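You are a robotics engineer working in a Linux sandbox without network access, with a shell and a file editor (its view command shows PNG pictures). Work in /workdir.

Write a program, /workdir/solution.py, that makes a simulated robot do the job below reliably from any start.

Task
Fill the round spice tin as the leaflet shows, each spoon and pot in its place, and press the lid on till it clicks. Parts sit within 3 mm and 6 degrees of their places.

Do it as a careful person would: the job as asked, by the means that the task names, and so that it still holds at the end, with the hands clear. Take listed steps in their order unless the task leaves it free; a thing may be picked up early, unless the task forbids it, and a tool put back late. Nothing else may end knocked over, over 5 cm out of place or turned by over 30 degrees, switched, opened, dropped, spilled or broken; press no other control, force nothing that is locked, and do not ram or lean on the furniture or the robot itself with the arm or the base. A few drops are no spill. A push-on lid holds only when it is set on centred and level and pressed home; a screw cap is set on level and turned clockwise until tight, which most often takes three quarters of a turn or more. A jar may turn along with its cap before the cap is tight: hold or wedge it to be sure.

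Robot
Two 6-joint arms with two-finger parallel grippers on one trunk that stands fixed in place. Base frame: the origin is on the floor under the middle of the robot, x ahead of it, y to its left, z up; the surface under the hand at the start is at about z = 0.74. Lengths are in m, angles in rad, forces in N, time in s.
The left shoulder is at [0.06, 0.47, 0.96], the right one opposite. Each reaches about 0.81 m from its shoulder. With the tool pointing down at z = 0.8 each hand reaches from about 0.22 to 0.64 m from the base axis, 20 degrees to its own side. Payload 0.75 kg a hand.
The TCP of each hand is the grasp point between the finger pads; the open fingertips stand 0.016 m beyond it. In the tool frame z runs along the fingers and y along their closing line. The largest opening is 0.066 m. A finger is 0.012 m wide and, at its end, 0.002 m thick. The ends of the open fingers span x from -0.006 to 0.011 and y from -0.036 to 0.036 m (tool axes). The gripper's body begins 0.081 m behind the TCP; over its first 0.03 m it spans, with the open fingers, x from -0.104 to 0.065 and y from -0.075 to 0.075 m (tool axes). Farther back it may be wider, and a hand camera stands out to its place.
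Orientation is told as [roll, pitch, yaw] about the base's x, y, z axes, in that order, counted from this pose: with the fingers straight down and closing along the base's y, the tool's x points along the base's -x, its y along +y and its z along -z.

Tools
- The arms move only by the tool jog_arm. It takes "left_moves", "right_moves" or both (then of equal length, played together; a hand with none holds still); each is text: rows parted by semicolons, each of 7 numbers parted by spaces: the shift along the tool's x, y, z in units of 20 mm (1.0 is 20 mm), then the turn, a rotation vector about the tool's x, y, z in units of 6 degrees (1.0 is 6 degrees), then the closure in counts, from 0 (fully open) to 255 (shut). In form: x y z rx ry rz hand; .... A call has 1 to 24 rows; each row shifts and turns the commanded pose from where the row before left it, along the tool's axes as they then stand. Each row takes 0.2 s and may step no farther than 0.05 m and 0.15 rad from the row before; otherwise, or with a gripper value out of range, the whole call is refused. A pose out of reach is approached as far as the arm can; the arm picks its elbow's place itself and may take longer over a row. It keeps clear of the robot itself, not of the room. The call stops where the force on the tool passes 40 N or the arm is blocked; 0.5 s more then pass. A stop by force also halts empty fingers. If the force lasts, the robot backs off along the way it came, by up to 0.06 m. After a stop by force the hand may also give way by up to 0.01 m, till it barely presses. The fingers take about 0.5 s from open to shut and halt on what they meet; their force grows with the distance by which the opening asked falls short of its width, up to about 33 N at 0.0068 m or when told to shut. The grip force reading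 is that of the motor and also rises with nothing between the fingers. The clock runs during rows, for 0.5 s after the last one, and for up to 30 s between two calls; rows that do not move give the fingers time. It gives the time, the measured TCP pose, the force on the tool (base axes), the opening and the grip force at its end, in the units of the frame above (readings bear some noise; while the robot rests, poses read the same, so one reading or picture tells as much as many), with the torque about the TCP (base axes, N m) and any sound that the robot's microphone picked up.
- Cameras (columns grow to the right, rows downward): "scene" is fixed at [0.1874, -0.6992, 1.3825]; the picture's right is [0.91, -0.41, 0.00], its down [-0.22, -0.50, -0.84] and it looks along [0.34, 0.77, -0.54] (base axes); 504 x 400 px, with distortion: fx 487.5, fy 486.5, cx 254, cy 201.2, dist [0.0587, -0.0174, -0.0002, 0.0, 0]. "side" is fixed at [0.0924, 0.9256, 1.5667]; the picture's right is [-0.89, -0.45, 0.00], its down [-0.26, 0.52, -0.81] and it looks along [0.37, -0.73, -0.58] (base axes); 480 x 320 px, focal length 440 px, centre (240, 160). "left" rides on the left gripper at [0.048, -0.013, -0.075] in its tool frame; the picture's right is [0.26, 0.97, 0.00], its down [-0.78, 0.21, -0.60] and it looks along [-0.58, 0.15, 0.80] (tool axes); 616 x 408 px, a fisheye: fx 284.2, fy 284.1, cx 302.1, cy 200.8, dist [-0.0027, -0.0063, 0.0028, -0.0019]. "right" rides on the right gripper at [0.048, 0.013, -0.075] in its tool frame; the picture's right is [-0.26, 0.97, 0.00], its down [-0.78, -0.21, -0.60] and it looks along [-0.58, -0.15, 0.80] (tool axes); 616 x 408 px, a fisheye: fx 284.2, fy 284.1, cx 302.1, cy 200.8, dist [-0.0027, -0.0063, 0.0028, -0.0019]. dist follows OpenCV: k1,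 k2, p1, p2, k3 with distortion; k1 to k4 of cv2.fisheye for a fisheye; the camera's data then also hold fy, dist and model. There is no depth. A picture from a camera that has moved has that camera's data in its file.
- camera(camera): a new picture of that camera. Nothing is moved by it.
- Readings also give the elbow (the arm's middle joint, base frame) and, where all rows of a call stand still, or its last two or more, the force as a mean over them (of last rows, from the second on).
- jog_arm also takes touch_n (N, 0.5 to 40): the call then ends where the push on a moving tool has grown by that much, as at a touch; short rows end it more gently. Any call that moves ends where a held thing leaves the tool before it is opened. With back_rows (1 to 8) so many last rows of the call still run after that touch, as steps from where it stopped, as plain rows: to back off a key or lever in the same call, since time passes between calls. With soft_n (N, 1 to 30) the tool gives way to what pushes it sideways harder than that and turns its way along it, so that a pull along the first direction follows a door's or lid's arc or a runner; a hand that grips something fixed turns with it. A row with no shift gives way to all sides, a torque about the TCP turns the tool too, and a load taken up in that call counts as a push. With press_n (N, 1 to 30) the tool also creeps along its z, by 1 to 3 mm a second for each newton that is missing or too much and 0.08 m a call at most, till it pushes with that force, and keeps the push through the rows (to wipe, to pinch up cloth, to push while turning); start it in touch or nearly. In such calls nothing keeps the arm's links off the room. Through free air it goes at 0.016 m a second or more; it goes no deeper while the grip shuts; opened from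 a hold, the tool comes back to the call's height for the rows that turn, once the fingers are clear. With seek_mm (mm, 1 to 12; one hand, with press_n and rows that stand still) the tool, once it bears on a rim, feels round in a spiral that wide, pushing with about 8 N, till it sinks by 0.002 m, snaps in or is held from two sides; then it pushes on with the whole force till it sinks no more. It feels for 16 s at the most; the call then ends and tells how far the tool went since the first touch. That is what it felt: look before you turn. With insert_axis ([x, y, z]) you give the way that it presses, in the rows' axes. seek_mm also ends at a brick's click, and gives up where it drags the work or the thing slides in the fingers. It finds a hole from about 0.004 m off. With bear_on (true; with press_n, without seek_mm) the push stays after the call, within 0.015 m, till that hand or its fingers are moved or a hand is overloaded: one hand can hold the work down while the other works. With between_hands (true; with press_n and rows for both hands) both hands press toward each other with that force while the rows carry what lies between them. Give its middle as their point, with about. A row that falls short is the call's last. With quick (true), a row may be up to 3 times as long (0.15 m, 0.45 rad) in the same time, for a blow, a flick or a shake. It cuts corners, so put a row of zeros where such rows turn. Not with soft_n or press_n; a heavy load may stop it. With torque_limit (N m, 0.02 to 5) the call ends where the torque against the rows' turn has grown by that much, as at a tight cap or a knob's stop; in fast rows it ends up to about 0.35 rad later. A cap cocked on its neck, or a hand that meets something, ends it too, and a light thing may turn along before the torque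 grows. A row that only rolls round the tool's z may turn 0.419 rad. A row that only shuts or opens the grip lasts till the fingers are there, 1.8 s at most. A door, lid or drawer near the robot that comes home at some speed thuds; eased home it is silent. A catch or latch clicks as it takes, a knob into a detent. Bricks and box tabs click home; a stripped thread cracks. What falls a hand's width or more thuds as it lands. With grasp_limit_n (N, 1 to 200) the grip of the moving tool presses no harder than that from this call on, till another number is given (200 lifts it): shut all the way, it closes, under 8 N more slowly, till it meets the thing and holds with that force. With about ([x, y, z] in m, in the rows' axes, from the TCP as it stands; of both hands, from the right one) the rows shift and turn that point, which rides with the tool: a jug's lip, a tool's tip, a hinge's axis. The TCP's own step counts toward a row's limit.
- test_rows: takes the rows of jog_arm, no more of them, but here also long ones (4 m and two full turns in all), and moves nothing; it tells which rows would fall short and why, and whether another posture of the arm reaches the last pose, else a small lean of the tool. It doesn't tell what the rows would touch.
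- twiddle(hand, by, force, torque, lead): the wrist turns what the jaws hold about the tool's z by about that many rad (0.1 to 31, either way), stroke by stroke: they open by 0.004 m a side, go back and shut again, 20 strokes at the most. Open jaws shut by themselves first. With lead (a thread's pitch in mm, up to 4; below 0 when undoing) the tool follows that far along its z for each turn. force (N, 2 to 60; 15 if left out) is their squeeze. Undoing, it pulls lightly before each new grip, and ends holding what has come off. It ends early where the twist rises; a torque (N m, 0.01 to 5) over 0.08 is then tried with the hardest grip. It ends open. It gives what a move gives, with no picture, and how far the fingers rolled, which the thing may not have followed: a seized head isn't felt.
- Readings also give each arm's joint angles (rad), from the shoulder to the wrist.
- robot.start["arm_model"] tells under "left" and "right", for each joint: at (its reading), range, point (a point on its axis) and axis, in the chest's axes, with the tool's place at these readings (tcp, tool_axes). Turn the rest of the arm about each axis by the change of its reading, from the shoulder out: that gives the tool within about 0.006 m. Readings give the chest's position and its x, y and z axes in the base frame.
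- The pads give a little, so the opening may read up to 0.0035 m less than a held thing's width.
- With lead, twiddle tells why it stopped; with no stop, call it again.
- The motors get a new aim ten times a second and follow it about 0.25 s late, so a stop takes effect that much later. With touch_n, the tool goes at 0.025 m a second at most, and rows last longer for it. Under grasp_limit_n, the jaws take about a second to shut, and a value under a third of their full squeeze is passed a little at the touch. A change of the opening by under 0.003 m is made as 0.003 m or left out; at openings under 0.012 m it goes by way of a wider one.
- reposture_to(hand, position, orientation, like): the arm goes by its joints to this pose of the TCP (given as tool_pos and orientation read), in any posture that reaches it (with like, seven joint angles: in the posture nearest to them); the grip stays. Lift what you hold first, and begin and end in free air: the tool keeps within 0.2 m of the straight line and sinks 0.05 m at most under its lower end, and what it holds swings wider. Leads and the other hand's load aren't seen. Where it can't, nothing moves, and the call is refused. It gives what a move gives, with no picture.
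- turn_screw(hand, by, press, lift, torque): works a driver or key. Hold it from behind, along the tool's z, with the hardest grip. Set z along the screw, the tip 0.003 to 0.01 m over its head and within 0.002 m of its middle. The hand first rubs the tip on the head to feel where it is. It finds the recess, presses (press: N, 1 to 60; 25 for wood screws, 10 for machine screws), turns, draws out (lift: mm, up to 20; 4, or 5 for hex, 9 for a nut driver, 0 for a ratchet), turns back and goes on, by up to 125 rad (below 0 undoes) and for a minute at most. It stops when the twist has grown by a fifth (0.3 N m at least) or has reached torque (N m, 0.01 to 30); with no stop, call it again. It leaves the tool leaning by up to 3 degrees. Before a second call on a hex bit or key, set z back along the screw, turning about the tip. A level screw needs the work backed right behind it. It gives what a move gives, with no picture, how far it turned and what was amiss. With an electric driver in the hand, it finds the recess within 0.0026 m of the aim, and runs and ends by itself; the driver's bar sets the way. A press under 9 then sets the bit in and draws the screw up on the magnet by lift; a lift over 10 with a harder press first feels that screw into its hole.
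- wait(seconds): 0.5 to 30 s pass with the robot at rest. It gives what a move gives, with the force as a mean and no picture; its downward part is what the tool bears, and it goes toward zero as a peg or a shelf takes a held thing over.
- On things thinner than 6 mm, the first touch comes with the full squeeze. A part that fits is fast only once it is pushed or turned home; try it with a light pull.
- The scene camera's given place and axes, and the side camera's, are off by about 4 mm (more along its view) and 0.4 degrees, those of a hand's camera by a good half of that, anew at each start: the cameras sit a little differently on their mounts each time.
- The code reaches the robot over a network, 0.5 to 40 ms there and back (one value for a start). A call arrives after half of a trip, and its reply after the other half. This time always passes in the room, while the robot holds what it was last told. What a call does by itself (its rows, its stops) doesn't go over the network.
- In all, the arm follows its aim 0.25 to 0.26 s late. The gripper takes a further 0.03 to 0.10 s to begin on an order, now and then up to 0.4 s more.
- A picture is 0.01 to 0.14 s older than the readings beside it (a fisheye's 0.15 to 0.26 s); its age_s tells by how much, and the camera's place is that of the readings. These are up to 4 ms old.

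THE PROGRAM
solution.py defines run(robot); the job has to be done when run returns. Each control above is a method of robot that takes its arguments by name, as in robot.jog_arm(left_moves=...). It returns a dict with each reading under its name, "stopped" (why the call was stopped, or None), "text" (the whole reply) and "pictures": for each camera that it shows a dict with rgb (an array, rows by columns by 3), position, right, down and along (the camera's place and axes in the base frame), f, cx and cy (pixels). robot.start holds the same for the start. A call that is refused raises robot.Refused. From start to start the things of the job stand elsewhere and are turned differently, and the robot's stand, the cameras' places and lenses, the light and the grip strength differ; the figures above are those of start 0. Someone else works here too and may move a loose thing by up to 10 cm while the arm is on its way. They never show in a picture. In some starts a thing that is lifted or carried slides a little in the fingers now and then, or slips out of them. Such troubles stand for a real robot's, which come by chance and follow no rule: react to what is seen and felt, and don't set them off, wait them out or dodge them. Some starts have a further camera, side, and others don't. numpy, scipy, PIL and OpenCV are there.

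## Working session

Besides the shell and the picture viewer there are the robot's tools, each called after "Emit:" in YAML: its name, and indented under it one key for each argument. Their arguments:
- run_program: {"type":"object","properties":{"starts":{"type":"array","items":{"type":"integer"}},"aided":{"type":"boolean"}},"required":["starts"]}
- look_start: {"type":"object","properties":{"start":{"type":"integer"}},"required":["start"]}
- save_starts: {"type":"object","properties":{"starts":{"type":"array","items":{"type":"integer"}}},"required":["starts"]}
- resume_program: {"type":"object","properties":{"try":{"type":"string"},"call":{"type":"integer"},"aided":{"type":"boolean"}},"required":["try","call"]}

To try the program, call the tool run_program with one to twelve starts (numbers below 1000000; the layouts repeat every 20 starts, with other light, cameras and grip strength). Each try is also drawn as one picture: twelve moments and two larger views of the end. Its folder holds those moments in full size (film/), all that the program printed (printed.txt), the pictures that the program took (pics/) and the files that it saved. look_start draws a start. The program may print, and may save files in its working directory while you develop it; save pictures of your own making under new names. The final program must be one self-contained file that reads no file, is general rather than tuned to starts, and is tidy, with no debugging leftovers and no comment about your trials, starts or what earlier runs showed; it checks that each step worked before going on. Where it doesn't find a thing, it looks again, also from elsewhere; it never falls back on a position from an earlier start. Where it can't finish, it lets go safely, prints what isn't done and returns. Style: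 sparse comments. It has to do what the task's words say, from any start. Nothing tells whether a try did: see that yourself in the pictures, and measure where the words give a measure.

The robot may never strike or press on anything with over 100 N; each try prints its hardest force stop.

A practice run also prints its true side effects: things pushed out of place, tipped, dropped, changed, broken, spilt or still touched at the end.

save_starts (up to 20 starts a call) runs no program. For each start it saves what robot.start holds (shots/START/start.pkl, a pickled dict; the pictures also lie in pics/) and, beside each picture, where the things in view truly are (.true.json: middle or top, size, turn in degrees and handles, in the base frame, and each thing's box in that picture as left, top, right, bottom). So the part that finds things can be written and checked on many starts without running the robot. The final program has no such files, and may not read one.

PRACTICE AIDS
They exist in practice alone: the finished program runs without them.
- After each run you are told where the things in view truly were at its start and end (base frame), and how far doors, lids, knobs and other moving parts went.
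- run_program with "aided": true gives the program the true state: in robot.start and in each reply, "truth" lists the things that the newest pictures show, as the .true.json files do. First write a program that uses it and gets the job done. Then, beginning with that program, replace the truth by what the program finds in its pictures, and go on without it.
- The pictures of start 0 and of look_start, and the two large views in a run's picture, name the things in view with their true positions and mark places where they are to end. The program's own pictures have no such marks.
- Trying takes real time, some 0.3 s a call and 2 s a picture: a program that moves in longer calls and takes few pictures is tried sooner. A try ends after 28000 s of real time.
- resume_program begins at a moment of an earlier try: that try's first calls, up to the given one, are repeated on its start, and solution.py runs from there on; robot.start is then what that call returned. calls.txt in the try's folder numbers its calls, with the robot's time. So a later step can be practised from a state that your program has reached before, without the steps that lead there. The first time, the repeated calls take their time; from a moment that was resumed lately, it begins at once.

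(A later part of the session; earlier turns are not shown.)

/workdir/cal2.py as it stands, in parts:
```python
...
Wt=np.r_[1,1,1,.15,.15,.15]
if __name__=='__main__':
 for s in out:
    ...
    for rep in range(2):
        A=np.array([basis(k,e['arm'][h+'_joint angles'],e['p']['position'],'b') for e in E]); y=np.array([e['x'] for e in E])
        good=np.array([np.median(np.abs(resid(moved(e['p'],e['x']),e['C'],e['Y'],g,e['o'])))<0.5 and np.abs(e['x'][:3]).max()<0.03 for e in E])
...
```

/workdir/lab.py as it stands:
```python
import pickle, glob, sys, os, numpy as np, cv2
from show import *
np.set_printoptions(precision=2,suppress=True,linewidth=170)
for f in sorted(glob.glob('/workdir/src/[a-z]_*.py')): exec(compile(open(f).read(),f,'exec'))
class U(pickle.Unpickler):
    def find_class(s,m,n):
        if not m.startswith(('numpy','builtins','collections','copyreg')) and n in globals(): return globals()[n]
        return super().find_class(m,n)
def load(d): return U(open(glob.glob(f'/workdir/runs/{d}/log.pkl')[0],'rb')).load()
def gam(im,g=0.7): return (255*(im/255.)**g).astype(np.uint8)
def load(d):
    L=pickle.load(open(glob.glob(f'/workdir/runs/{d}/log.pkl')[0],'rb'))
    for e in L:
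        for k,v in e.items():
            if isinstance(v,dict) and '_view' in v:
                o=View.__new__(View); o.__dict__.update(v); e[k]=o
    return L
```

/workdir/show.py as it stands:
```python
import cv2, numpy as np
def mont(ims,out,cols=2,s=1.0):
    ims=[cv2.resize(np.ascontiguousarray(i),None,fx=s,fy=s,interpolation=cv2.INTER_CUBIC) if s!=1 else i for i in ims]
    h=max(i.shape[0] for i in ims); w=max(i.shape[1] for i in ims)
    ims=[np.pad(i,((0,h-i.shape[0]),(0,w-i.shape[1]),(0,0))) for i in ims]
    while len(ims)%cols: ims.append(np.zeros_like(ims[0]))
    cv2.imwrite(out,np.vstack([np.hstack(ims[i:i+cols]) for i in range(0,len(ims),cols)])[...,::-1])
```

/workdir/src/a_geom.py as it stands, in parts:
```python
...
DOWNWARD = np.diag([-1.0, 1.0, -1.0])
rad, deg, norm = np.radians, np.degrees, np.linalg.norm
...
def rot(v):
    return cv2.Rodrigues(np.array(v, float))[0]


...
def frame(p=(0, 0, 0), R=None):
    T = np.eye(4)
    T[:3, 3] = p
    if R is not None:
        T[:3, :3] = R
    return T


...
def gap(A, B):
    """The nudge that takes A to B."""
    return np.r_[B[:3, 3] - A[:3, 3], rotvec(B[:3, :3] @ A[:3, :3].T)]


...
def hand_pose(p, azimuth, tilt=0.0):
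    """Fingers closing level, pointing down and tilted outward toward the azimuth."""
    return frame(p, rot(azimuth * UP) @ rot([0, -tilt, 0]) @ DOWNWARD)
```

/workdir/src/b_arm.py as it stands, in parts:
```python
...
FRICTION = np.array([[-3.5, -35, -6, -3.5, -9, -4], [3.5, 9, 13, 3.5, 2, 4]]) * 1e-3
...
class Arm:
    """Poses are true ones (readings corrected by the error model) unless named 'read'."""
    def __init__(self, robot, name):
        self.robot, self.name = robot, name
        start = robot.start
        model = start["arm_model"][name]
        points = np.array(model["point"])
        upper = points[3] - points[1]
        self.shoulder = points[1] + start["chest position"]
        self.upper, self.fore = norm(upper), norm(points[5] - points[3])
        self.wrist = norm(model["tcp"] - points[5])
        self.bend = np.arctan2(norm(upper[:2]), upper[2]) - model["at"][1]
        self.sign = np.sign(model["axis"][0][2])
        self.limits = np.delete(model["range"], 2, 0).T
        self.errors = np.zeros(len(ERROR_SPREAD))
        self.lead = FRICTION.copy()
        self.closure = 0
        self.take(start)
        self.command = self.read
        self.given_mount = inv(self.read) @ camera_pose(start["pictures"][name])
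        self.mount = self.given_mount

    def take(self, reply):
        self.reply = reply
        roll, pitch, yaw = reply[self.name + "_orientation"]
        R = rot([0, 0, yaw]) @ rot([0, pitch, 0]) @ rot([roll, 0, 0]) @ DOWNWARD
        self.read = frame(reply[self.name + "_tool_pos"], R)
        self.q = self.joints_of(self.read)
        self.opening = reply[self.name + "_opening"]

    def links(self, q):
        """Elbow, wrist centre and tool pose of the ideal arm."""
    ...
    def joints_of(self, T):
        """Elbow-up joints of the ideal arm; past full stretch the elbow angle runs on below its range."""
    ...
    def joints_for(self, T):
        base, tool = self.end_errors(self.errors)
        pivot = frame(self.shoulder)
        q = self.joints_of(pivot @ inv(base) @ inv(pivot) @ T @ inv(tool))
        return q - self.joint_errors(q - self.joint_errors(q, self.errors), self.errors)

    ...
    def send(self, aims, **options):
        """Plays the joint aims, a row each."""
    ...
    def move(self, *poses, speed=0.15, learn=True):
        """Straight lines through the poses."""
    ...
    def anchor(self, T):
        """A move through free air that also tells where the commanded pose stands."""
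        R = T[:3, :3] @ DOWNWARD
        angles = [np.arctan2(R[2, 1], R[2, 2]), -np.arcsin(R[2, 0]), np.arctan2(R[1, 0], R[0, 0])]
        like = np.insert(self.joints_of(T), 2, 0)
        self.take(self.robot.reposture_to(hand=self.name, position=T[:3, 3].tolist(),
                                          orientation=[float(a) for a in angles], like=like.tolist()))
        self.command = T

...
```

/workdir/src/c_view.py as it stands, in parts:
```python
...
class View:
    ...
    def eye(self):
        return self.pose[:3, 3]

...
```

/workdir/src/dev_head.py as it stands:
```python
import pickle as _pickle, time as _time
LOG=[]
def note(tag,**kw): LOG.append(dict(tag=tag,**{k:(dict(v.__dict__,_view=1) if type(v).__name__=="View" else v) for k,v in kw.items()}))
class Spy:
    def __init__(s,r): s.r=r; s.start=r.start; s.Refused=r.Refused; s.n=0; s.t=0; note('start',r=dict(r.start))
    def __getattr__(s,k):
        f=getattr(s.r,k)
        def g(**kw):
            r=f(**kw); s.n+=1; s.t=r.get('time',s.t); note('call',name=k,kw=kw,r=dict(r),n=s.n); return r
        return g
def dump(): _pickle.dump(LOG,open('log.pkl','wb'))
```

Emit:
run_program:
  starts: [0,3,5,7]

```text
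start 0: the program ran to its end; ended at 258 s after 163 calls; force stops 0; side effects: none; picture: runs/005_start0/film.png
truly, at the start (base frame, m): spice tin middle [0.422, -0.116, 0.762], turned -85.0 degrees; salt pot middle [0.403, 0.117, 0.767], turned 82.0 degrees; chilli pot middle [0.502, 0.047, 0.767], turned 90.0 degrees; turmeric pot middle [0.304, 0.123, 0.767], turned 108.0 degrees; cardamom pot middle [0.294, 0.043, 0.767], turned 87.0 degrees; cumin pot middle [0.556, 0.143, 0.767], turned 91.0 degrees; pepper pot middle [0.403, 0.04, 0.767], turned 110.0 degrees; coriander pot middle [0.486, 0.147, 0.767], turned 85.0 degrees; spice spoon middle [0.65, 0.121, 0.779], turned -86.0 degrees; spice spoon middle [0.655, 0.051, 0.779], turned -86.0 degrees; spice tin lid middle [0.668, -0.134, 0.772], turned 91.0 degrees; mister pump middle [0.409, 0.215, 0.817], turned -90.0 degrees; mister cap middle [0.33, 0.225, 0.765], turned 90.0 degrees; spray button middle [0.33, 0.288, 0.756], turned -90.0 degrees; mister bottle middle [0.39, 0.362, 0.81], turned -90.0 degrees; mister collar middle [0.41, 0.28, 0.76], turned 90.0 degrees
truly, at the end (base frame, m): spice tin middle [0.422, -0.116, 0.762], turned -85.0 degrees; salt pot middle [0.403, 0.117, 0.767], turned 82.0 degrees; chilli pot middle [0.502, 0.047, 0.767], turned 90.0 degrees; turmeric pot middle [0.304, 0.123, 0.767], turned 108.0 degrees; cardamom pot middle [0.294, 0.043, 0.767], turned 87.0 degrees; cumin pot middle [0.556, 0.143, 0.767], turned 91.0 degrees; pepper pot middle [0.403, 0.04, 0.767], turned 110.0 degrees; coriander pot middle [0.486, 0.147, 0.767], turned 85.0 degrees; spice spoon middle [0.65, 0.121, 0.779], turned -86.0 degrees; spice spoon middle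 [0.655, 0.051, 0.779], turned -86.0 degrees; spice tin lid middle [0.668, -0.134, 0.772], turned 91.0 degrees; mister pump middle [0.409, 0.215, 0.817], turned -90.0 degrees; mister bottle middle [0.39, 0.362, 0.81], turned -90.0 degrees; mister cap middle [0.33, 0.225, 0.765], turned 90.0 degrees; mister collar middle [0.41, 0.28, 0.76], turned 90.0 degrees; spray button middle [0.33, 0.288, 0.756], turned -90.0 degrees

start 3: the program ran to its end; ended at 241 s after 149 calls; force stops 0; side effects: none; picture: runs/005_start3/film.png
truly, at the start (base frame, m): spice tin middle [0.411, -0.119, 0.762], turned -78.0 degrees; salt pot middle [0.396, 0.145, 0.767], turned 105.0 degrees; chilli pot middle [0.534, 0.048, 0.767], turned 80.0 degrees; turmeric pot middle [0.301, 0.126, 0.767], turned 86.0 degrees; cardamom pot middle [0.328, 0.047, 0.767], turned 91.0 degrees; cumin pot middle [0.558, 0.143, 0.767], turned 80.0 degrees; pepper pot middle [0.447, 0.046, 0.767], turned 100.0 degrees; coriander pot middle [0.479, 0.141, 0.767], turned 80.0 degrees; spice spoon middle [0.661, 0.125, 0.779], turned -86.0 degrees; spice spoon middle [0.666, 0.055, 0.779], turned -86.0 degrees; spice tin lid middle [0.649, -0.115, 0.772], turned 90.0 degrees; mister pump middle [0.409, 0.215, 0.817], turned -90.0 degrees; mister cap middle [0.33, 0.225, 0.765], turned 90.0 degrees; kulfi cone middle [0.426, -0.319, 0.764], turned -90.0 degrees; spray button middle [0.33, 0.288, 0.756], turned -90.0 degrees; cone lid middle [0.317, -0.33, 0.75], turned 90.0 degrees
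truly, at the end (base frame, m): spice tin middle [0.411, -0.119, 0.762], turned -78.0 degrees; salt pot middle [0.396, 0.145, 0.767], turned 105.0 degrees; chilli pot middle [0.534, 0.048, 0.767], turned 80.0 degrees; turmeric pot middle [0.301, 0.126, 0.767], turned 86.0 degrees; cardamom pot middle [0.328, 0.047, 0.767], turned 91.0 degrees; cumin pot middle [0.558, 0.143, 0.767], turned 80.0 degrees; pepper pot middle [0.447, 0.046, 0.767], turned 100.0 degrees; coriander pot middle [0.479, 0.141, 0.767], turned 80.0 degrees; spice spoon middle [0.661, 0.125, 0.779], turned -86.0 degrees; spice spoon middle [0.666, 0.055, 0.779], turned -86.0 degrees; spice tin lid middle [0.649, -0.115, 0.772], turned 90.0 degrees; mister pump middle [0.409, 0.215, 0.817], turned -90.0 degrees; mister bottle middle [0.39, 0.362, 0.81], turned -90.0 degrees; mister cap middle [0.33, 0.225, 0.765], turned 90.0 degrees; mister collar middle [0.41, 0.28, 0.76], turned 90.0 degrees; kulfi cone middle [0.426, -0.319, 0.764], turned -90.0 degrees

start 5: the program ran to its end; ended at 245 s after 152 calls; force stops 0; side effects: none; picture: runs/005_start5/film.png
truly, at the start (base frame, m): spice tin middle [0.391, -0.125, 0.762], turned -93.0 degrees; salt pot middle [0.403, 0.143, 0.767], turned 106.0 degrees; chilli pot middle [0.524, 0.029, 0.767], turned 75.0 degrees; turmeric pot middle [0.313, 0.139, 0.767], turned 79.0 degrees; cardamom pot middle [0.319, 0.028, 0.767], turned 117.0 degrees; cumin pot middle [0.555, 0.141, 0.767], turned 95.0 degrees; pepper pot middle [0.406, 0.059, 0.767], turned 74.0 degrees; coriander pot middle [0.48, 0.141, 0.767], turned 77.0 degrees; spice spoon middle [0.685, 0.141, 0.779], turned -95.0 degrees; spice spoon middle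 [0.68, 0.071, 0.779], turned -95.0 degrees; spice tin lid middle [0.649, -0.136, 0.772], turned 91.0 degrees; mister pump middle [0.409, 0.215, 0.817], turned -90.0 degrees; mister cap middle [0.33, 0.225, 0.765], turned 90.0 degrees; spray button middle [0.33, 0.288, 0.756], turned -90.0 degrees; mister collar middle [0.41, 0.28, 0.76], turned 90.0 degrees; cone lid middle [0.317, -0.33, 0.75], turned 90.0 degrees
truly, at the end (base frame, m): spice tin middle [0.391, -0.125, 0.762], turned -93.0 degrees; salt pot middle [0.403, 0.143, 0.767], turned 106.0 degrees; chilli pot middle [0.524, 0.029, 0.767], turned 75.0 degrees; turmeric pot middle [0.313, 0.139, 0.767], turned 79.0 degrees; cardamom pot middle [0.319, 0.028, 0.767], turned 117.0 degrees; cumin pot middle [0.555, 0.141, 0.767], turned 95.0 degrees; pepper pot middle [0.406, 0.059, 0.767], turned 74.0 degrees; coriander pot middle [0.48, 0.141, 0.767], turned 77.0 degrees; spice spoon middle [0.685, 0.141, 0.779], turned -95.0 degrees; spice spoon middle [0.68, 0.071, 0.779], turned -95.0 degrees; spice tin lid middle [0.649, -0.136, 0.772], turned 91.0 degrees; mister pump middle [0.409, 0.215, 0.817], turned -90.0 degrees; mister bottle middle [0.39, 0.362, 0.81], turned -90.0 degrees; mister cap middle [0.33, 0.225, 0.765], turned 90.0 degrees; mister collar middle [0.41, 0.28, 0.76], turned 90.0 degrees; kulfi cone middle [0.426, -0.319, 0.764], turned -90.0 degrees

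start 7: the program ran to its end; ended at 233 s after 140 calls; force stops 0; side effects: none; picture: runs/005_start7/film.png
truly, at the start (base frame, m): spice tin middle [0.403, -0.106, 0.762], turned -94.0 degrees; salt pot middle [0.396, 0.147, 0.767], turned 85.0 degrees; chilli pot middle [0.51, 0.046, 0.767], turned 100.0 degrees; turmeric pot middle [0.303, 0.118, 0.767], turned 88.0 degrees; cardamom pot middle [0.316, 0.044, 0.767], turned 92.0 degrees; cumin pot middle [0.558, 0.146, 0.767], turned 99.0 degrees; pepper pot middle [0.408, 0.053, 0.767], turned 85.0 degrees; coriander pot middle [0.479, 0.123, 0.767], turned 98.0 degrees; spice spoon middle [0.653, 0.136, 0.779], turned -78.0 degrees; spice spoon middle [0.668, 0.068, 0.779], turned -78.0 degrees; spice tin lid middle [0.642, -0.107, 0.772], turned 90.0 degrees; mister pump middle [0.409, 0.215, 0.817], turned -90.0 degrees; mister cap middle [0.33, 0.225, 0.765], turned 90.0 degrees; mister collar middle [0.41, 0.28, 0.76], turned 90.0 degrees; kulfi cone middle [0.426, -0.319, 0.764], turned -90.0 degrees; spray button middle [0.33, 0.288, 0.756], turned -90.0 degrees
truly, at the end (base frame, m): spice tin middle [0.403, -0.106, 0.762], turned -94.0 degrees; salt pot middle [0.396, 0.147, 0.767], turned 85.0 degrees; chilli pot middle [0.51, 0.046, 0.767], turned 100.0 degrees; turmeric pot middle [0.303, 0.118, 0.767], turned 88.0 degrees; cardamom pot middle [0.316, 0.044, 0.767], turned 92.0 degrees; cumin pot middle [0.558, 0.146, 0.767], turned 99.0 degrees; pepper pot middle [0.408, 0.053, 0.767], turned 85.0 degrees; coriander pot middle [0.479, 0.123, 0.767], turned 98.0 degrees; spice spoon middle [0.653, 0.136, 0.779], turned -78.0 degrees; spice spoon middle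 [0.668, 0.068, 0.779], turned -78.0 degrees; spice tin lid middle [0.642, -0.107, 0.772], turned 90.0 degrees; mister pump middle [0.409, 0.215, 0.817], turned -90.0 degrees; mister bottle middle [0.39, 0.362, 0.81], turned -90.0 degrees; mister cap middle [0.33, 0.225, 0.765], turned 90.0 degrees; mister collar middle [0.41, 0.28, 0.76], turned 90.0 degrees; kulfi cone middle [0.426, -0.319, 0.764], turned -90.0 degrees
```

```bash
cd /workdir && cat > an3.py <<'E'
from lab import *
for s in (0,3,5,7):
    L=load(f'005_start{s}')
    print('start',s)
    for e in L:
        if e['tag']=='anch': print(' anch',e['h'],e['e']*1e3)
    for h in ('left','right'):
        for k in ('move','settle','down','waited','updown'):
            E=np.array([e['e'] for e in L if e['tag']=='res' and e['h']==h and e['kind'].startswith(k)])
            ks=[e['kind'][6:] for e in L if e['tag']=='res' and e['h']==h and e['kind'].startswith(k)] if k=='settle' else ''
            print(' ',h,k,'xy',np.round(norm(E[:,:2],axis=1)*1e3,1),'z',np.round(E[:,2]*1e3,1),'ang max %.2f'%deg(norm(E[:,3:],axis=1).max()),''.join(ks))
E
python3 an3.py
```

```text
start 0
 anch left [ -3.82 -32.67   4.67  -0.17  -4.2   -3.55]
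 anch right [ -5.75 -32.02   1.14   1.97  -1.71  -5.76]
  left move xy [0.8 2.6] z [-8.3  1.3] ang max 0.82 
  left settle xy [1.3 1.9 1.5 0.1 0.4 0.7 0.9 0.9] z [-1.6 -2.7 -0.4  0.4  0.4 -0.4  2.9  1.9] ang max 0.56 55543555
  left down xy [1.5 2.7 1.3 0.9 0.5 1.4 1.  0.6] z [ 4.4 -4.4  2.6 -2.7 -1.6  6.3  1.8 -4.8] ang max 0.55 
  left waited xy [1.4 2.4 1.2 0.8 0.7 1.6 1.  0.6] z [ 4.7 -4.1  2.9 -2.2 -0.5  7.4  2.3 -4.9] ang max 0.55 
  left updown xy [1.8 2.1 1.3 0.9 1.2 0.6 1.6 1.6] z [ 2.  -0.8  2.1  0.4 -3.1 -0.5 -0.1  0.3] ang max 0.54 
  right move xy [4.2 1. ] z [-1.8 -2.4] ang max 0.62 
  right settle xy [0.  0.6 2.5 1.2 1.1 1.3 2.1 1.2] z [ 0.1  0.3 -1.9 -0.4 -0.8  1.4  1.3  1.7] ang max 0.52 55555555
  right down xy [0.6 0.2 1.1 1.1 2.1 1.4 1.3 0.6] z [-2.2  0.7  0.4 -2.4  6.7 -2.1 -3.3 -1. ] ang max 0.83 
  right waited xy [0.9 0.3 0.9 1.1 2.4 1.4 1.5 0.8] z [-2.   1.   0.3 -2.1  7.  -1.9 -3.  -0.8] ang max 0.82 
  right updown xy [1.2 0.7 1.9 0.3 1.  1.2 0.9 0.4] z [ 1.8  3.  -0.5 -0.5  0.7  1.2 -8.1  0.2] ang max 0.77 
start 3
 anch left [ -5.37 -36.02   1.84  -2.09  -0.43  -6.8 ]
 anch right [ -4.5  -41.4    8.16  -0.26   1.04  -6.22]
  left move xy [3.2 1.4] z [-3.8 -1.4] ang max 0.52 
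  left settle xy [1.  0.7 0.9 0.1 0.8 0.7 1.5 0.2] z [-1.2 -0.3  0.5  0.5  0.3 -1.8 -1.6  1.5] ang max 0.89 55505555
  left down xy [1.5 1.5 0.2 0.4 1.8 0.1 1.2 1.1] z [-2.6  5.7  1.2  0.3 -4.   1.8 -0.4  1.9] ang max 0.66 
  left waited xy [1.3 1.4 0.5 0.4 1.7 0.5 1.1 0.8] z [-2.8  5.7  1.8  0.6 -3.8  2.7 -0.4  2.7] ang max 0.66 
  left updown xy [1.6 1.9 0.7 1.1 0.5 0.6 3.1 0.8] z [0.3 0.1 1.6 0.6 0.9 0.5 9.8 2.2] ang max 0.61 
  right move xy [2.4 0.4] z [-2.2 -0.7] ang max 0.67 
  right settle xy [0.3 0.3 0.2 0.2 0.3 0.6 0.5 0.5] z [ 0.1  0.5  0.3 -0.1  0.2 -0.   0.9  0.5] ang max 0.47 45424522
  right down xy [1.1 2.3 0.9 0.4 1.4 0.5 0.7 0.7] z [ 1.  -3.4  1.7  0.4  3.1 -1.2 -1.4 -0.7] ang max 0.69 
  right waited xy [1.2 2.1 0.6 0.1 1.4 0.3 0.7 0.5] z [ 1.3 -3.   1.8  0.8  3.1 -1.  -1.6 -0.3] ang max 0.69 
  right updown xy [1.7 1.  0.6 0.3 0.7 2.3 1.5 1.9] z [ 0.4 -1.7 -0.6 -0.2  1.8  1.3 -2.3 -2.3] ang max 0.34 
start 5
 anch left [ -4.36 -36.05   5.86  -0.16  -7.01  -4.  ]
 anch right [ -3.4  -36.31   1.14  -3.68  -1.86  -0.58]
  left move xy [4.1 1.6] z [-6.1  1.2] ang max 0.49 
  left settle xy [0.8 1.4 0.4 0.8 0.4 2.  0.3 0.5] z [ 0.5 -1.  -0.1  2.3  0.2 -1.7 -0.4  0.5] ang max 0.52 55451531
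  left down xy [1.5 1.6 1.6 1.  1.1 2.2 2.3 0.7] z [-2.7 -2.3 -0.9 -1.1  0.8  5.3 -3.6  2.3] ang max 0.52 
  left waited xy [1.5 1.6 1.4 0.8 1.1 2.3 2.  0.6] z [-2.9 -2.2 -0.8 -0.8  0.7  5.8 -3.   2.3] ang max 0.51 
  left updown xy [1.1 1.8 2.3 0.7 1.3 0.9 0.4 0.4] z [ 1.4  0.3  0.4 -1.  -2.6 -1.2 -2.1 -1. ] ang max 0.49 
  right move xy [3.2 1.6] z [-5.2 -4.4] ang max 1.01 
  right settle xy [2.  0.5 0.5 1.  0.4 1.  0.  0.4] z [ 0.   0.6 -0.5 -1.1 -1.3 -0.4  0.9 -1.3] ang max 0.55 55555525
  right down xy [0.7 0.2 1.9 0.7 0.5 1.8 0.6 1.5] z [ 2.9 -0.7  1.3  0.4 -0.1 -5.4 -0.7 -3.9] ang max 0.46 
  right waited xy [0.8 0.2 1.6 0.4 0.6 1.9 0.5 1.6] z [ 3.2 -0.4  1.3  0.7 -0.1 -5.7 -0.5 -4.2] ang max 0.54 
  right updown xy [1.4 0.8 1.6 1.8 0.5 1.6 1.6 0.1] z [ 1.2  0.1 -1.8  3.9  0.8  5.4 -0.2  1.6] ang max 0.48 
start 7
 anch left [ -3.8  -37.06   2.65   0.33   8.01  -5.68]
 anch right [ -2.91 -37.05   5.31  -0.85   3.73  -4.61]
  left move xy [2.5 1.3] z [-6.2  0.5] ang max 0.64 
  left settle xy [1.9 0.4 0.2 1.1 1.1 0.3 0.1 0.4] z [-1.3 -0.3 -0.3  0.3  2.8 -0.  -0.3 -0.2] ang max 0.54 52255342
  left down xy [1.9 0.3 1.  0.3 0.9 0.9 0.8 1.3] z [ 4.1  0.6 -1.1 -1.4 -0.6  1.6  0.1 -1.5] ang max 0.53 
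  left waited xy [1.8 0.3 1.  0.3 0.8 1.  0.3 0.9] z [ 4.1  0.7 -1.  -1.4 -0.5  1.9  0.5 -1.1] ang max 0.50 
  left updown xy [1.6 1.6 0.3 0.4 2.2 0.3 0.5 1.2] z [ 0.9  0.5  0.1  0.4 -1.6 -1.8  3.   1.2] ang max 0.42 
  right move xy [2.5 1.2] z [-3.1 -2.3] ang max 0.78 
  right settle xy [0.5 1.6 0.8 0.1 0.3 0.4 0.1 0.1] z [-0.4 -2.1 -0.2 -0.7 -0.2  0.6  0.4  0. ] ang max 0.52 25542341
  right down xy [0.5 0.8 1.4 0.7 1.  1.5 1.  1.1] z [ 0.4 -2.7  0.3  0.2  2.7 -0.1  0.7 -0.3] ang max 0.51 
  right waited xy [0.8 0.5 1.5 0.4 0.9 1.4 1.  1.1] z [ 2.1 -2.2  0.2  0.5  2.6 -0.1  0.8 -0.2] ang max 0.51 
  right updown xy [0.9 1.7 0.1 0.5 0.6 1.4 0.9 0.6] z [ 0.   1.5  0.7  0.   0.6  1.2 -0.6  0. ] ang max 0.59 
```

```bash
cd /workdir && cat > an4.py <<'E'
from lab import *
class FR:
    def __init__(s,st): s.start=st
def replay(L):
    st=L[0]['r']; arms={h:Arm(FR(st),h) for h in ('left','right')}; out=[]
    for e in L:
        if e['tag']!='call': continue
        kw=e['kw']; r=e['r']
        if e['name']=='reposture_to':
            a=arms[kw['hand']]; ro,p,y=kw['orientation']
            a.command=frame(kw['position'],rot([0,0,y])@rot([0,p,0])@rot([ro,0,0])@DOWNWARD); a.take(r)
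        elif e['name']=='jog_arm':
            for h,a in arms.items():
                if h+'_moves' in kw:
                    aims=[]; c0=a.joints_of(a.command)
                    for row in kw[h+'_moves'].split(';'):
                        v=np.array(row.split(),float); a.command=a.command@frame(v[:3]*.02,rot(v[3:6]*rad(6))); aims.append(a.joints_of(a.command))
                    q0=a.q.copy(); a.take(r); out.append(dict(n=e['n'],h=h,q0=q0,c0=c0,aims=np.array(aims),q1=a.q.copy(),t=r['time'],qj=np.delete(r[h+'_joint angles'],2),q3=r[h+'_joint angles'][2]))
        elif e['name']=='wait':
            for h,a in arms.items():
                q0=a.q.copy(); a.take(r); c=a.joints_of(a.command); out.append(dict(n=e['n'],h=h,q0=q0,c0=c,aims=c[None],q1=a.q.copy(),t=r['time'],wait=1))
    return out
if __name__=='__main__':
    np.set_printoptions(precision=1,formatter={'float':lambda x:'%6.1f'%x})
    out=replay(load('005_start0'))
    for o in [o for o in out if o['h']=='right' and o['n']>90][:34]:
        if 'wait' in o: print(o['n'],'wait', (o['q1']-o['q0'])*1e3); continue
        print(o['n'],len(o['aims']),'push-q0',(o['aims'][-2]-o['q0'])*1e3,'moved',(o['q1']-o['q0'])*1e3,'push-q1',(o['aims'][-2]-o['q1'])*1e3,'rest-q1',(o['aims'][-1]-o['q1'])[[1,2,4]]*1e3)
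E
python3 an4.py
```

```text
91 4 push-q0 [   1.1  -25.8    1.4    7.9   -2.7   -9.4] moved [   0.4    0.1   -0.7    1.1    2.0   -4.2] push-q1 [   0.7  -25.9    2.1    6.8   -4.6   -5.2] rest-q1 [ -25.9    2.1   -4.6]
93 4 push-q0 [   1.1  -25.8    1.4    7.9   -2.7   -9.4] moved [  -0.4   -0.6    3.3   10.0   -2.2  -11.0] push-q1 [   1.5  -25.2   -1.9   -2.1   -0.5    1.6] rest-q1 [ -25.2   -1.9   -0.5]
95 17 push-q0 [ 174.5  174.7  -16.6  738.7  819.1 -851.3] moved [ 174.1  178.5  -16.1  736.1  823.4 -844.7] push-q1 [   0.4   -3.7   -0.4    2.6   -4.3   -6.6] rest-q1 [ -22.8  -10.4    1.0]
96 4 push-q0 [  -6.4  -58.2   23.1   -5.1  -11.0    2.1] moved [  -4.8  -13.4   23.0   -5.4   -7.8    2.1] push-q1 [  -1.6  -44.8    0.0    0.3   -3.3    0.0] rest-q1 [ -25.3   -8.2    1.5]
97 4 push-q0 [   5.1  -48.7    3.2   -0.8   -7.8    3.5] moved [   1.2   -0.4    0.4    1.2   -5.0    2.7] push-q1 [   3.9  -48.2    2.9   -2.0   -2.9    0.8] rest-q1 [ -28.5   -5.1    1.6]
98 4 push-q0 [   5.2  -27.2  -17.7   -4.1   13.5    2.3] moved [   3.3   -0.3   -3.1   -4.3    6.3    3.9] push-q1 [   1.9  -26.9  -14.6    0.2    7.3   -1.5] rest-q1 [ -26.9   -6.3    2.9]
99 4 push-q0 [  -3.7  -27.2   -6.3    5.3    8.2   -7.8] moved [   0.4    0.3   -0.8   -1.1    2.5    1.8] push-q1 [  -4.1  -27.5   -5.5    6.4    5.6   -9.6] rest-q1 [ -27.5   -5.5    1.0]
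100 4 push-q0 [  -5.4  -27.2   -6.0    7.6   -3.6  -11.4] moved [  -1.9   -0.2   -0.3    2.1    0.6   -0.7] push-q1 [  -3.4  -27.0   -5.7    5.5   -4.2  -10.7] rest-q1 [ -27.0   -5.7    0.2]
101 8 push-q0 [  -1.0   15.7   34.2    3.2  -65.6  -12.8] moved [  -1.8   27.3   31.6    3.2  -60.8  -12.1] push-q1 [   0.8  -11.5    2.5   -0.1   -4.8   -0.7] rest-q1 [ -31.8   -5.8   -0.2]
102 wait [  -0.6   -0.1   -0.6   -1.1    0.7   -2.1]
103 10 push-q0 [  -0.8  -20.7  -59.6   -1.5   62.5   11.5] moved [  -1.8  -18.1  -54.2   -2.0   62.3    9.0] push-q1 [   1.0   -2.6   -5.4    0.5    0.2    2.5] rest-q1 [ -22.2  -13.8    5.0]
104 4 push-q0 [   5.1    1.1  -22.8    3.3    9.9    4.3] moved [  -0.2    5.2   -2.5    4.2    4.4    0.4] push-q1 [   5.3   -4.1  -20.3   -0.8    5.5    3.9] rest-q1 [ -24.9  -13.1    1.5]
105 4 push-q0 [   8.2  -24.9  -21.9   -2.9   -3.3    4.9] moved [   2.9   -0.4   -2.5   -2.0   -4.2    3.6] push-q1 [   5.3  -24.5  -19.4   -0.9    0.9    1.3] rest-q1 [ -24.5  -11.9    4.6]
106 4 push-q0 [   6.1  -24.9   -3.4   -2.6    8.7   -4.6] moved [   2.0    0.6    5.3    2.0    3.1   -2.7] push-q1 [   4.1  -25.6   -8.7   -4.6    5.6   -1.9] rest-q1 [ -25.6  -16.2    2.2]
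107 4 push-q0 [  -2.9  -24.9  -26.7   -7.5    2.5    3.2] moved [  -1.4   -1.3   -1.7   -6.3   -5.1    2.8] push-q1 [  -1.5  -23.7  -25.0   -1.2    7.7    0.4] rest-q1 [ -23.7  -18.2    7.7]
108 4 push-q0 [   5.0  -24.9  -25.7    5.9    8.3   -4.9] moved [   0.4    0.0   -2.1    4.3    1.2   -4.1] push-q1 [   4.6  -24.9  -23.5    1.6    7.1   -0.8] rest-q1 [ -24.9  -16.2    3.8]
109 8 push-q0 [   1.7   24.5   11.9   -5.2  -44.8    5.4] moved [   0.5   29.1   17.9   -4.4  -40.0    3.1] push-q1 [   1.2   -4.6   -6.0   -0.8   -4.7    2.3] rest-q1 [ -25.4  -13.3   -1.3]
110 wait [  -0.2   -0.8    0.4    2.2   -1.5   -1.1]
111 10 push-q0 [  -3.4  -28.9  -29.3    1.0   43.3   -3.6] moved [  -2.8  -29.6  -24.0    0.1   48.7   -3.9] push-q1 [  -0.6    0.7   -5.2    0.9   -5.4    0.2] rest-q1 [ -20.1  -12.9   -1.2]
112 4 push-q0 [  -8.6    9.9  -26.3   -2.1   -6.7   -6.0] moved [  -6.0   18.8  -17.9    0.0   -0.9   -4.0] push-q1 [  -2.6   -8.9   -8.4   -2.1   -5.8   -1.9] rest-q1 [ -30.4   -0.5   -1.4]
113 4 push-q0 [  -4.2  -54.2   10.4   -2.3    6.8   -3.7] moved [  -1.1   -9.8   10.9   -0.1    4.0   -3.0] push-q1 [  -3.1  -44.3   -0.5   -2.2    2.9   -0.7] rest-q1 [ -24.1   -6.5   -1.7]
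114 4 push-q0 [  -4.0  -25.3    3.9    0.2  -13.0    4.5] moved [  -1.7   -0.7    2.4    1.2   -8.6    0.9] push-q1 [  -2.3  -24.5    1.5   -1.0   -4.3    3.6] rest-q1 [ -24.5   -4.2    0.1]
115 4 push-q0 [   4.5  -25.3    4.3   -3.2   -0.7   -1.5] moved [   2.7   -0.3    0.8    1.0    0.5   -0.7] push-q1 [   1.8  -25.0    3.5   -4.3   -1.1   -0.8] rest-q1 [ -25.0   -2.6   -1.1]
116 4 push-q0 [  -5.7  -25.3    5.7   -5.9   -5.8    1.6] moved [  -3.0   -0.1   10.1   -6.6   -2.1    2.3] push-q1 [  -2.7  -25.2   -4.4    0.6   -3.7   -0.6] rest-q1 [ -25.2  -10.8    0.5]
117 8 push-q0 [   0.9   24.3    8.4    8.2  -46.5   -2.9] moved [   1.2   29.5   10.2    4.4  -46.7    1.6] push-q1 [  -0.3   -5.2   -1.8    3.8    0.1   -4.5] rest-q1 [ -24.9   -7.5    4.2]
118 wait [   0.1   -0.6    1.4   -0.0   -0.8    0.1]
119 10 push-q0 [  11.3  -36.9  -18.4    1.6   52.4    7.4] moved [  11.8  -29.2  -18.9   -0.1   50.2    8.8] push-q1 [  -0.4   -7.6    0.5    1.7    2.2   -1.4] rest-q1 [ -27.4   -5.3    5.7]
120 4 push-q0 [ -11.0   -1.4  -28.9   -1.2   17.1  -11.6] moved [  -9.2    2.4  -18.4    0.0   17.0   -8.2] push-q1 [  -1.8   -3.8  -10.5   -1.2    0.1   -3.4] rest-q1 [ -23.2   -4.4   -3.2]
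121 4 push-q0 [   3.9    1.8  -14.4    1.3   -5.3    1.4] moved [   0.9    6.8   -3.3   -0.2    5.5    0.9] push-q1 [   3.0   -5.0  -11.1    1.5  -10.7    0.5] rest-q1 [ -24.9   -5.2   -7.4]
122 4 push-q0 [   4.2  -24.7  -12.3    1.4  -15.0   -1.9] moved [   0.7    0.8   -9.6    0.3   -6.2   -2.4] push-q1 [   3.4  -25.6   -2.8    1.1   -8.8    0.5] rest-q1 [ -25.6    3.2   -4.4]
123 4 push-q0 [   3.9  -24.7   12.9    1.2    1.8    2.5] moved [   0.8   -1.2   10.3   -0.3    2.9    0.9] push-q1 [   3.1  -23.5    2.6    1.5   -1.1    1.6] rest-q1 [ -23.5   -3.1   -5.4]
124 4 push-q0 [   0.6  -24.7   -8.9    1.4  -12.6    2.6] moved [   0.4    1.5   -2.3    0.2   -8.2    0.4] push-q1 [   0.2  -26.2   -6.6    1.2   -4.4    2.3] rest-q1 [ -26.2   -0.9   -0.2]
125 8 push-q0 [   0.2   19.9   29.4    1.1  -50.2    3.2] moved [   0.5   26.9   30.0   -0.2  -48.8    0.6] push-q1 [  -0.3   -6.9   -0.6    1.2   -1.3    2.6] rest-q1 [ -26.8   -6.3    2.1]
126 wait [   0.3    0.1   -1.2    0.0    1.1    0.3]
```

```bash
cd /workdir && cat > an5.py <<'E'
from an4 import *
np.set_printoptions(precision=1,formatter={'float':lambda x:'%6.1f'%x})
L=load('005_start0'); out=replay(L); R={e['n']:e['r'] for e in L if e['tag']=='call'}
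a=Arm(FR(L[0]['r']),'right')
X=[];Y=[]
for o in [o for o in out if o['h']=='right' and o['n']>94][:33]:
    r=R[o['n']]; q=o['q1']; T=a.links(q)[2]
    J=np.array([gap(T,a.links(q+d)[2]) for d in np.eye(6)*1e-5]).T*1e5
    tau=J.T@np.r_[r['right_force'],r['right_ft_torque']]
    X.append((o['aims'][-1]-q)*1e3);Y.append(tau)
    print(o['n'],'rest-q1',X[-1],'tau*10',tau*10,'qj-q',(o.get('qj',q)-q)*1e3, '%.1f'%o['t'])
X=np.array(X);Y=np.array(Y)
for j in range(6):
    p=np.polyfit(X[:,j],Y[:,j],1); print(j,'k',p[0]*1e3,'zero at',-p[1]/p[0],'res mrad',np.std(Y[:,j]-np.polyval(p,X[:,j]))/abs(p[0]), 'spread',X[:,j].std())
print(R[104]['text'])
E
python3 an5.py
```

```text
95 rest-q1 [  -2.9  -22.8  -10.4    0.5    1.0   -4.2] tau*10 [   0.8   10.4   22.1    0.2   12.8    0.0] qj-q [  -0.4    1.0   -0.6    1.6    1.9   -1.9] 145.5
96 rest-q1 [   1.0  -25.3   -8.2    2.4    1.5   -2.4] tau*10 [  -2.7   13.3   17.1   -1.0    7.4    0.0] qj-q [  -0.6    0.4   -0.6   -0.0    0.7    0.1] 146.8
97 rest-q1 [   1.7  -28.5   -5.1    0.2    1.6   -2.2] tau*10 [  -0.1   -2.2  -11.6   -0.0   -8.1    0.0] qj-q [  -0.8    0.8   -0.0   -0.2    2.6   -1.7] 148.1
98 rest-q1 [  -0.6  -26.9   -6.3    2.8    2.9   -4.7] tau*10 [  -1.7   -6.3  -22.7   -0.7  -15.0    0.0] qj-q [  -0.1    1.1    0.0   -0.9    3.3    0.5] 149.4
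99 rest-q1 [  -1.8  -27.5   -5.5    4.1    1.0   -6.7] tau*10 [   4.6    7.5    3.0    1.7   -1.0    0.0] qj-q [  -0.5   -1.2    0.8    0.2    0.8   -1.3] 150.7
100 rest-q1 [  -0.9  -27.0   -5.7    2.9    0.2   -7.4] tau*10 [   4.7   -9.6  -25.6    1.8  -15.8    0.0] qj-q [  -0.6   -1.0    1.2    0.1    0.2   -2.6] 152.0
101 rest-q1 [   0.8  -31.8   -5.8   -0.1   -0.2    2.9] tau*10 [   4.9   12.9    8.2    1.8    0.9    0.0] qj-q [  -0.8   -0.2   -0.5    1.8    1.0   -2.5] 154.1
102 rest-q1 [   1.4  -31.7   -5.2    1.0   -0.9    5.0] tau*10 [  -2.9    3.0   -7.4   -1.1   -7.0    0.0] qj-q [   0.0    0.0    0.0    0.0    0.0    0.0] 155.6
103 rest-q1 [   1.0  -22.2  -13.8    3.0    5.0    0.1] tau*10 [   2.2   12.8   15.3    0.8    6.4    0.0] qj-q [   0.6   -0.0   -0.6   -0.1   -0.9   -1.4] 158.1
104 rest-q1 [   2.8  -24.9  -13.1   -0.8    1.5    1.4] tau*10 [   1.0   -2.1  -12.6    0.4   -9.0    0.0] qj-q [   0.7    0.8   -1.1   -1.2    0.7   -1.8] 159.4
105 rest-q1 [   2.2  -24.5  -11.9    1.7    4.6   -1.4] tau*10 [   1.8   -6.4  -20.4    0.7  -13.3    0.0] qj-q [   0.8    1.2   -0.6   -0.2    0.9    0.6] 160.7
106 rest-q1 [   0.9  -25.6  -16.2   -1.9    2.2    0.5] tau*10 [   1.1    8.3    4.1    0.4   -0.4    0.0] qj-q [   0.8    0.5   -0.9   -1.2   -0.3    1.2] 162.0
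107 rest-q1 [   1.5  -23.7  -18.2    2.1    7.7   -2.0] tau*10 [   1.1    5.3    2.5    0.4   -0.4    0.0] qj-q [  -1.8   -0.2   -0.2    0.1    0.9   -1.5] 163.3
108 rest-q1 [   1.7  -24.9  -16.2   -1.3    3.8    1.6] tau*10 [  -1.1   19.5   27.7   -0.4   13.3    0.0] qj-q [  -0.2   -0.2   -0.1   -0.2    1.7   -1.4] 164.6
109 rest-q1 [   1.2  -25.4  -13.3    1.8   -1.3   -0.1] tau*10 [  -4.8    8.9   14.1   -1.8    7.2    0.0] qj-q [  -0.7   -1.3    1.0    0.2   -0.3   -0.5] 166.8
110 rest-q1 [   1.4  -24.6  -13.6   -0.4    0.3    1.0] tau*10 [   4.6   -1.3   -0.1    1.7    0.4    0.0] qj-q [   0.0    0.0    0.0    0.0    0.0    0.0] 168.3
111 rest-q1 [   2.4  -20.1  -12.9    0.9   -1.2    2.6] tau*10 [   0.8   21.3   34.4    0.3   17.8    0.0] qj-q [  -0.6   -0.9    0.7   -0.1   -0.4   -0.6] 170.8
112 rest-q1 [   0.3  -30.4   -0.5    0.1   -1.4    0.5] tau*10 [  -2.9    4.5   -5.8   -1.1   -6.6    0.0] qj-q [  -0.6   -0.7    0.6   -0.1    0.5   -2.5] 172.1
113 rest-q1 [  -0.0  -24.1   -6.5    0.2   -1.7    1.9] tau*10 [  -0.5    5.9    5.6   -0.2    1.8    0.0] qj-q [   0.5   -0.8    0.7   -2.0    0.5    0.5] 173.4
114 rest-q1 [   0.9  -24.5   -4.2   -1.0    0.1    1.2] tau*10 [   1.8    2.4   -6.1    0.7   -5.9    0.0] qj-q [  -0.8   -0.1    0.4    0.8    2.1   -0.4] 174.8
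115 rest-q1 [  -1.4  -25.0   -2.6   -1.9   -1.1    1.6] tau*10 [  -1.5   -3.1   -7.6   -0.6   -4.7    0.0] qj-q [  -0.5    0.2   -0.5   -0.3    1.7    0.3] 176.1
116 rest-q1 [   0.2  -25.2  -10.8    3.4    0.5   -0.6] tau*10 [   1.5   12.8   20.0    0.6   10.2    0.0] qj-q [  -0.5    0.3    1.4    1.3   -0.2    0.0] 177.3
117 rest-q1 [  -0.3  -24.9   -7.5    1.7    4.2   -2.1] tau*10 [   0.8    2.1   -8.0    0.3   -7.2    0.0] qj-q [   0.3    0.7   -0.8   -0.1    1.5   -1.6] 179.4
118 rest-q1 [  -0.4  -24.4   -8.9    1.7    5.0   -2.2] tau*10 [  -2.0   -5.1  -13.5   -0.7   -8.4    0.0] qj-q [   0.0    0.0    0.0    0.0    0.0    0.0] 180.9
119 rest-q1 [  -3.2  -27.4   -5.3    1.7    5.7   -4.4] tau*10 [   0.3    7.4    6.5    0.1    1.8    0.0] qj-q [   0.4    0.6   -0.3   -0.0    1.1   -1.6] 183.5
120 rest-q1 [   0.5  -23.2   -4.4    0.9   -3.2   -0.9] tau*10 [  -1.2   18.1   31.8   -0.5   17.4    0.0] qj-q [   0.6    0.2   -0.9   -0.0    1.1   -0.4] 184.8
121 rest-q1 [   0.9  -24.9   -5.2    1.5   -7.4   -1.9] tau*10 [  -0.8   21.3   32.0   -0.3   16.1    0.0] qj-q [  -0.2    0.4   -1.6    0.1    1.6   -1.3] 186.1
122 rest-q1 [   1.1  -25.6    3.2    1.1   -4.4    0.5] tau*10 [  -4.0   -1.6   -8.3   -1.5   -6.0    0.0] qj-q [  -1.0   -0.4   -0.0   -0.2    0.9   -0.9] 187.4
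123 rest-q1 [   0.7  -23.5   -3.1    1.5   -5.4   -0.8] tau*10 [  -1.4    2.3    0.6   -0.5   -0.6    0.0] qj-q [   0.2    0.8   -2.3    0.1    0.9   -1.8] 188.7
124 rest-q1 [   0.2  -26.2   -0.9    1.2   -0.2   -0.3] tau*10 [   0.8   -4.2  -15.5    0.3  -10.6    0.0] qj-q [  -0.2   -0.7   -0.1   -0.1    0.1   -0.2] 190.0
125 rest-q1 [  -0.3  -26.8   -6.3    1.2    2.1   -0.1] tau*10 [  -3.1   12.2   14.9   -1.1    6.5    0.0] qj-q [  -0.8    0.4   -0.0    0.1    2.0   -0.8] 192.1
126 rest-q1 [  -0.6  -26.8   -5.1    1.2    1.0   -0.4] tau*10 [  -1.1   14.7   21.0   -0.4   10.2    0.0] qj-q [   0.0    0.0    0.0    0.0    0.0    0.0] 193.6
127 rest-q1 [   0.2  -26.7   -5.2    1.2    2.0   -0.2] tau*10 [   0.6   -4.3  -10.0    0.2   -6.1    0.0] qj-q [  -1.0    0.3   -0.4    0.0    1.5   -2.0] 196.1
0 k -10.661595844201218 zero at 0.7433420780801092 res mrad 22.907446759172174 spread 1.3530807150653485
1 k 76.92178070808664 zero at -32.792870577908424 res mrad 10.812767120165637 spread 2.439030545291567
2 k -94.91762968881264 zero at -4.338709961308163 res mrad 16.5128065035241 spread 4.900738024965903
3 k 5.7951836536803985 zero at 0.7646026232450156 res mrad 15.61438820496857 spread 1.4291718029731917
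4 k -71.96700533325496 zero at 0.956734936451987 res mrad 12.578267436237109 spread 3.1645628942956976
5 k 0.0 zero at nan res mrad nan spread 2.617378678519849
time: 159.4
left_tool_pos: [0.3584, 0.2488, 1.0281]
left_orientation: [-0.012, -0.016, 0.0]
left_force: [-0.3, 0.9, 0.1]
left_ft_torque: [-0.1, -0.06, 0.04]
left_opening: 0.0659
left_gripper_force: 0.1
left_joint angles: [0.637, 0.031, 0.0, 1.641, 0.002, 1.45, 0.635]
left_elbow: [0.1162, 0.4291, 1.258]
right_tool_pos: [0.4193, -0.1211, 0.8699]
right_orientation: [0.004, 0.002, 0.782]
right_force: [3.1, 3.3, -0.4]
right_ft_torque: [-0.15, 0.04, 0.03]
right_opening: 0.0659
right_gripper_force: 0.0
right_joint angles: [0.77, 0.606, 0.0, 1.316, 0.003, 1.222, -0.016]
right_elbow: [0.2179, -0.3169, 1.1728]
right joints allow a turn about the tool's z of: [2.967, -2.967]
chest position: [-0.0, -0.0001, 0.9601]
chest axes: [[1.0, 0.0, 0.0], [0.0, 1.0, 0.0], [0.0, 0.0, 1.0]]/workdir/an5.py:14: RuntimeWarning: invalid value encountered in scalar divide
  p=np.polyfit(X[:,j],Y[:,j],1); print(j,'k',p[0]*1e3,'zero at',-p[1]/p[0],'res mrad',np.std(Y[:,j]-np.polyval(p,X[:,j]))/abs(p[0]), 'spread',X[:,j].std())
```

```bash
cd /workdir && cat > ex4.py <<'E'
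def run(robot):
    robot=Spy(robot); R=Arm(robot,'right'); rng=np.random.default_rng(1)
    try:
        R.anchor(hand_pose([0.36,-0.25,1.02],0))
        T0=hand_pose([0.42,-0.12,0.90],rad(45),rad(10)); R.move(T0)
        q0=R.joints_for(T0)+FRICTION.mean(0); sc=np.array([1,3,2,1,1,1])*1e-3
        seq=list(range(0,12))+list(range(12,-12,-1))+list(range(-12,12))+[12]*5+list(range(12,-12,-3))+[-12]*5+list(range(-12,12,3))
        for k in seq:
            R.send([q0+k*sc]); note('id',kind='tri',c=q0+k*sc,q=R.q.copy(),r=R.reply)
        for k in range(60):
            c=q0+rng.uniform(-12,12,6)*sc
            R.send([c]); note('id',kind='jump',c=c,q=R.q.copy(),r=R.reply)
            R.send([c]); note('id',kind='same',c=c,q=R.q.copy(),r=R.reply)
        note('q0',q0=q0)
    finally: dump()
E
cat src/dev_head.py src/a_geom.py src/b_arm.py src/c_view.py ex4.py > solution.py
```

```text
(no output)
```

Emit:
run_program:
  starts: [0]

```text
start 0: the program ran to its end; ended at 150 s after 208 calls; force stops 0; side effects: none; picture: runs/006_start0/film.png
truly, at the start (base frame, m): spice tin middle [0.422, -0.116, 0.762], turned -85.0 degrees; salt pot middle [0.403, 0.117, 0.767], turned 82.0 degrees; chilli pot middle [0.502, 0.047, 0.767], turned 90.0 degrees; turmeric pot middle [0.304, 0.123, 0.767], turned 108.0 degrees; cardamom pot middle [0.294, 0.043, 0.767], turned 87.0 degrees; cumin pot middle [0.556, 0.143, 0.767], turned 91.0 degrees; pepper pot middle [0.403, 0.04, 0.767], turned 110.0 degrees; coriander pot middle [0.486, 0.147, 0.767], turned 85.0 degrees; spice spoon middle [0.65, 0.121, 0.779], turned -86.0 degrees; spice spoon middle [0.655, 0.051, 0.779], turned -86.0 degrees; spice tin lid middle [0.668, -0.134, 0.772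], turned 91.0 degrees; mister pump middle [0.409, 0.215, 0.817], turned -90.0 degrees; mister cap middle [0.33, 0.225, 0.765], turned 90.0 degrees; spray button middle [0.33, 0.288, 0.756], turned -90.0 degrees; mister bottle middle [0.39, 0.362, 0.81], turned -90.0 degrees; mister collar middle [0.41, 0.28, 0.76], turned 90.0 degrees
truly, at the end (base frame, m): spice tin middle [0.422, -0.116, 0.762], turned -85.0 degrees; salt pot middle [0.403, 0.117, 0.767], turned 82.0 degrees; chilli pot middle [0.502, 0.047, 0.767], turned 90.0 degrees; turmeric pot middle [0.304, 0.123, 0.767], turned 108.0 degrees; cardamom pot middle [0.294, 0.043, 0.767], turned 87.0 degrees; cumin pot middle [0.556, 0.143, 0.767], turned 91.0 degrees; pepper pot middle [0.403, 0.04, 0.767], turned 110.0 degrees; coriander pot middle [0.486, 0.147, 0.767], turned 85.0 degrees; spice spoon middle [0.65, 0.121, 0.779], turned -86.0 degrees; spice spoon middle [0.655, 0.051, 0.779], turned -86.0 degrees; spice tin lid middle [0.668, -0.134, 0.772], turned 91.0 degrees; kulfi cone middle [0.426, -0.319, 0.764], turned -90.0 degrees; mister pump middle [0.409, 0.215, 0.817], turned -90.0 degrees; cone lid middle [0.317, -0.33, 0.75], turned 90.0 degrees; kulfi cone middle [0.568, -0.319, 0.764], turned -90.0 degrees; cone rest middle [0.425, -0.355, 0.746], turned -90.0 degrees
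```

```bash
cd /workdir && cat >> show.py <<'E'

def plot(series,size=(520,330),title='',lines=True,xr=None,yr=None):
    import numpy as np, cv2
    im=np.full((size[1],size[0],3),255,np.uint8)
    X=np.concatenate([np.ravel(s[0]) for s in series]); Y=np.concatenate([np.ravel(s[1]) for s in series])
    x0,x1=xr or (X.min(),X.max()); y0,y1=yr or (Y.min(),Y.max())
    f=lambda x,y:(int(40+(x-x0)/(x1-x0+1e-12)*(size[0]-50)),int(size[1]-20-(y-y0)/(y1-y0+1e-12)*(size[1]-40)))
    for t in np.linspace(0,1,5):
        x=x0+t*(x1-x0); y=y0+t*(y1-y0)
        cv2.line(im,f(x,y0),f(x,y1),(225,)*3); cv2.line(im,f(x0,y),f(x1,y),(225,)*3)
        cv2.putText(im,'%.3g'%x,(f(x,y0)[0]-12,size[1]-5),0,.35,(0,0,0)); cv2.putText(im,'%.3g'%y,(0,f(x0,y)[1]+3),0,.35,(0,0,0))
    cols=[(220,0,0),(0,0,220),(0,150,0),(200,120,0),(150,0,150),(0,150,150)]
    for i,s in enumerate(series):
        P=[f(x,y) for x,y in zip(s[0],s[1])]; c=cols[i%6]
        for p in P: cv2.circle(im,p,2,c,-1)
        if (s[2] if len(s)>2 else lines):
            for a,b in zip(P,P[1:]): cv2.line(im,a,b,c,1,cv2.LINE_AA)
    cv2.putText(im,title,(45,13),0,.45,(0,0,0)); return im
E
cat > an6.py <<'E'
from lab import *
L=load('006_start0'); q0=[e for e in L if e['tag']=='q0'][0]['q0']
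I=[e for e in L if e['tag']=='id']
C=(np.array([e['c'] for e in I])-q0)*1e3; Q=(np.array([e['q'] for e in I])-q0)*1e3
n=sum(e['kind']=='tri' for e in I)
ims=[plot([(np.arange(n),C[:n,j]),(np.arange(n),Q[:n,j]-Q[:n,j].mean())],title='j%d'%j) for j in range(6)]
ims+=[plot([(np.arange(50),C[n:n+50,j]),(np.arange(50),Q[n:n+50,j]-Q[:n,j].mean())],title='j%d'%j) for j in (1,2,4)]
mont(ims,'v/id.png',3,1)
E
python3 an6.py
```

```text
(no output)
```

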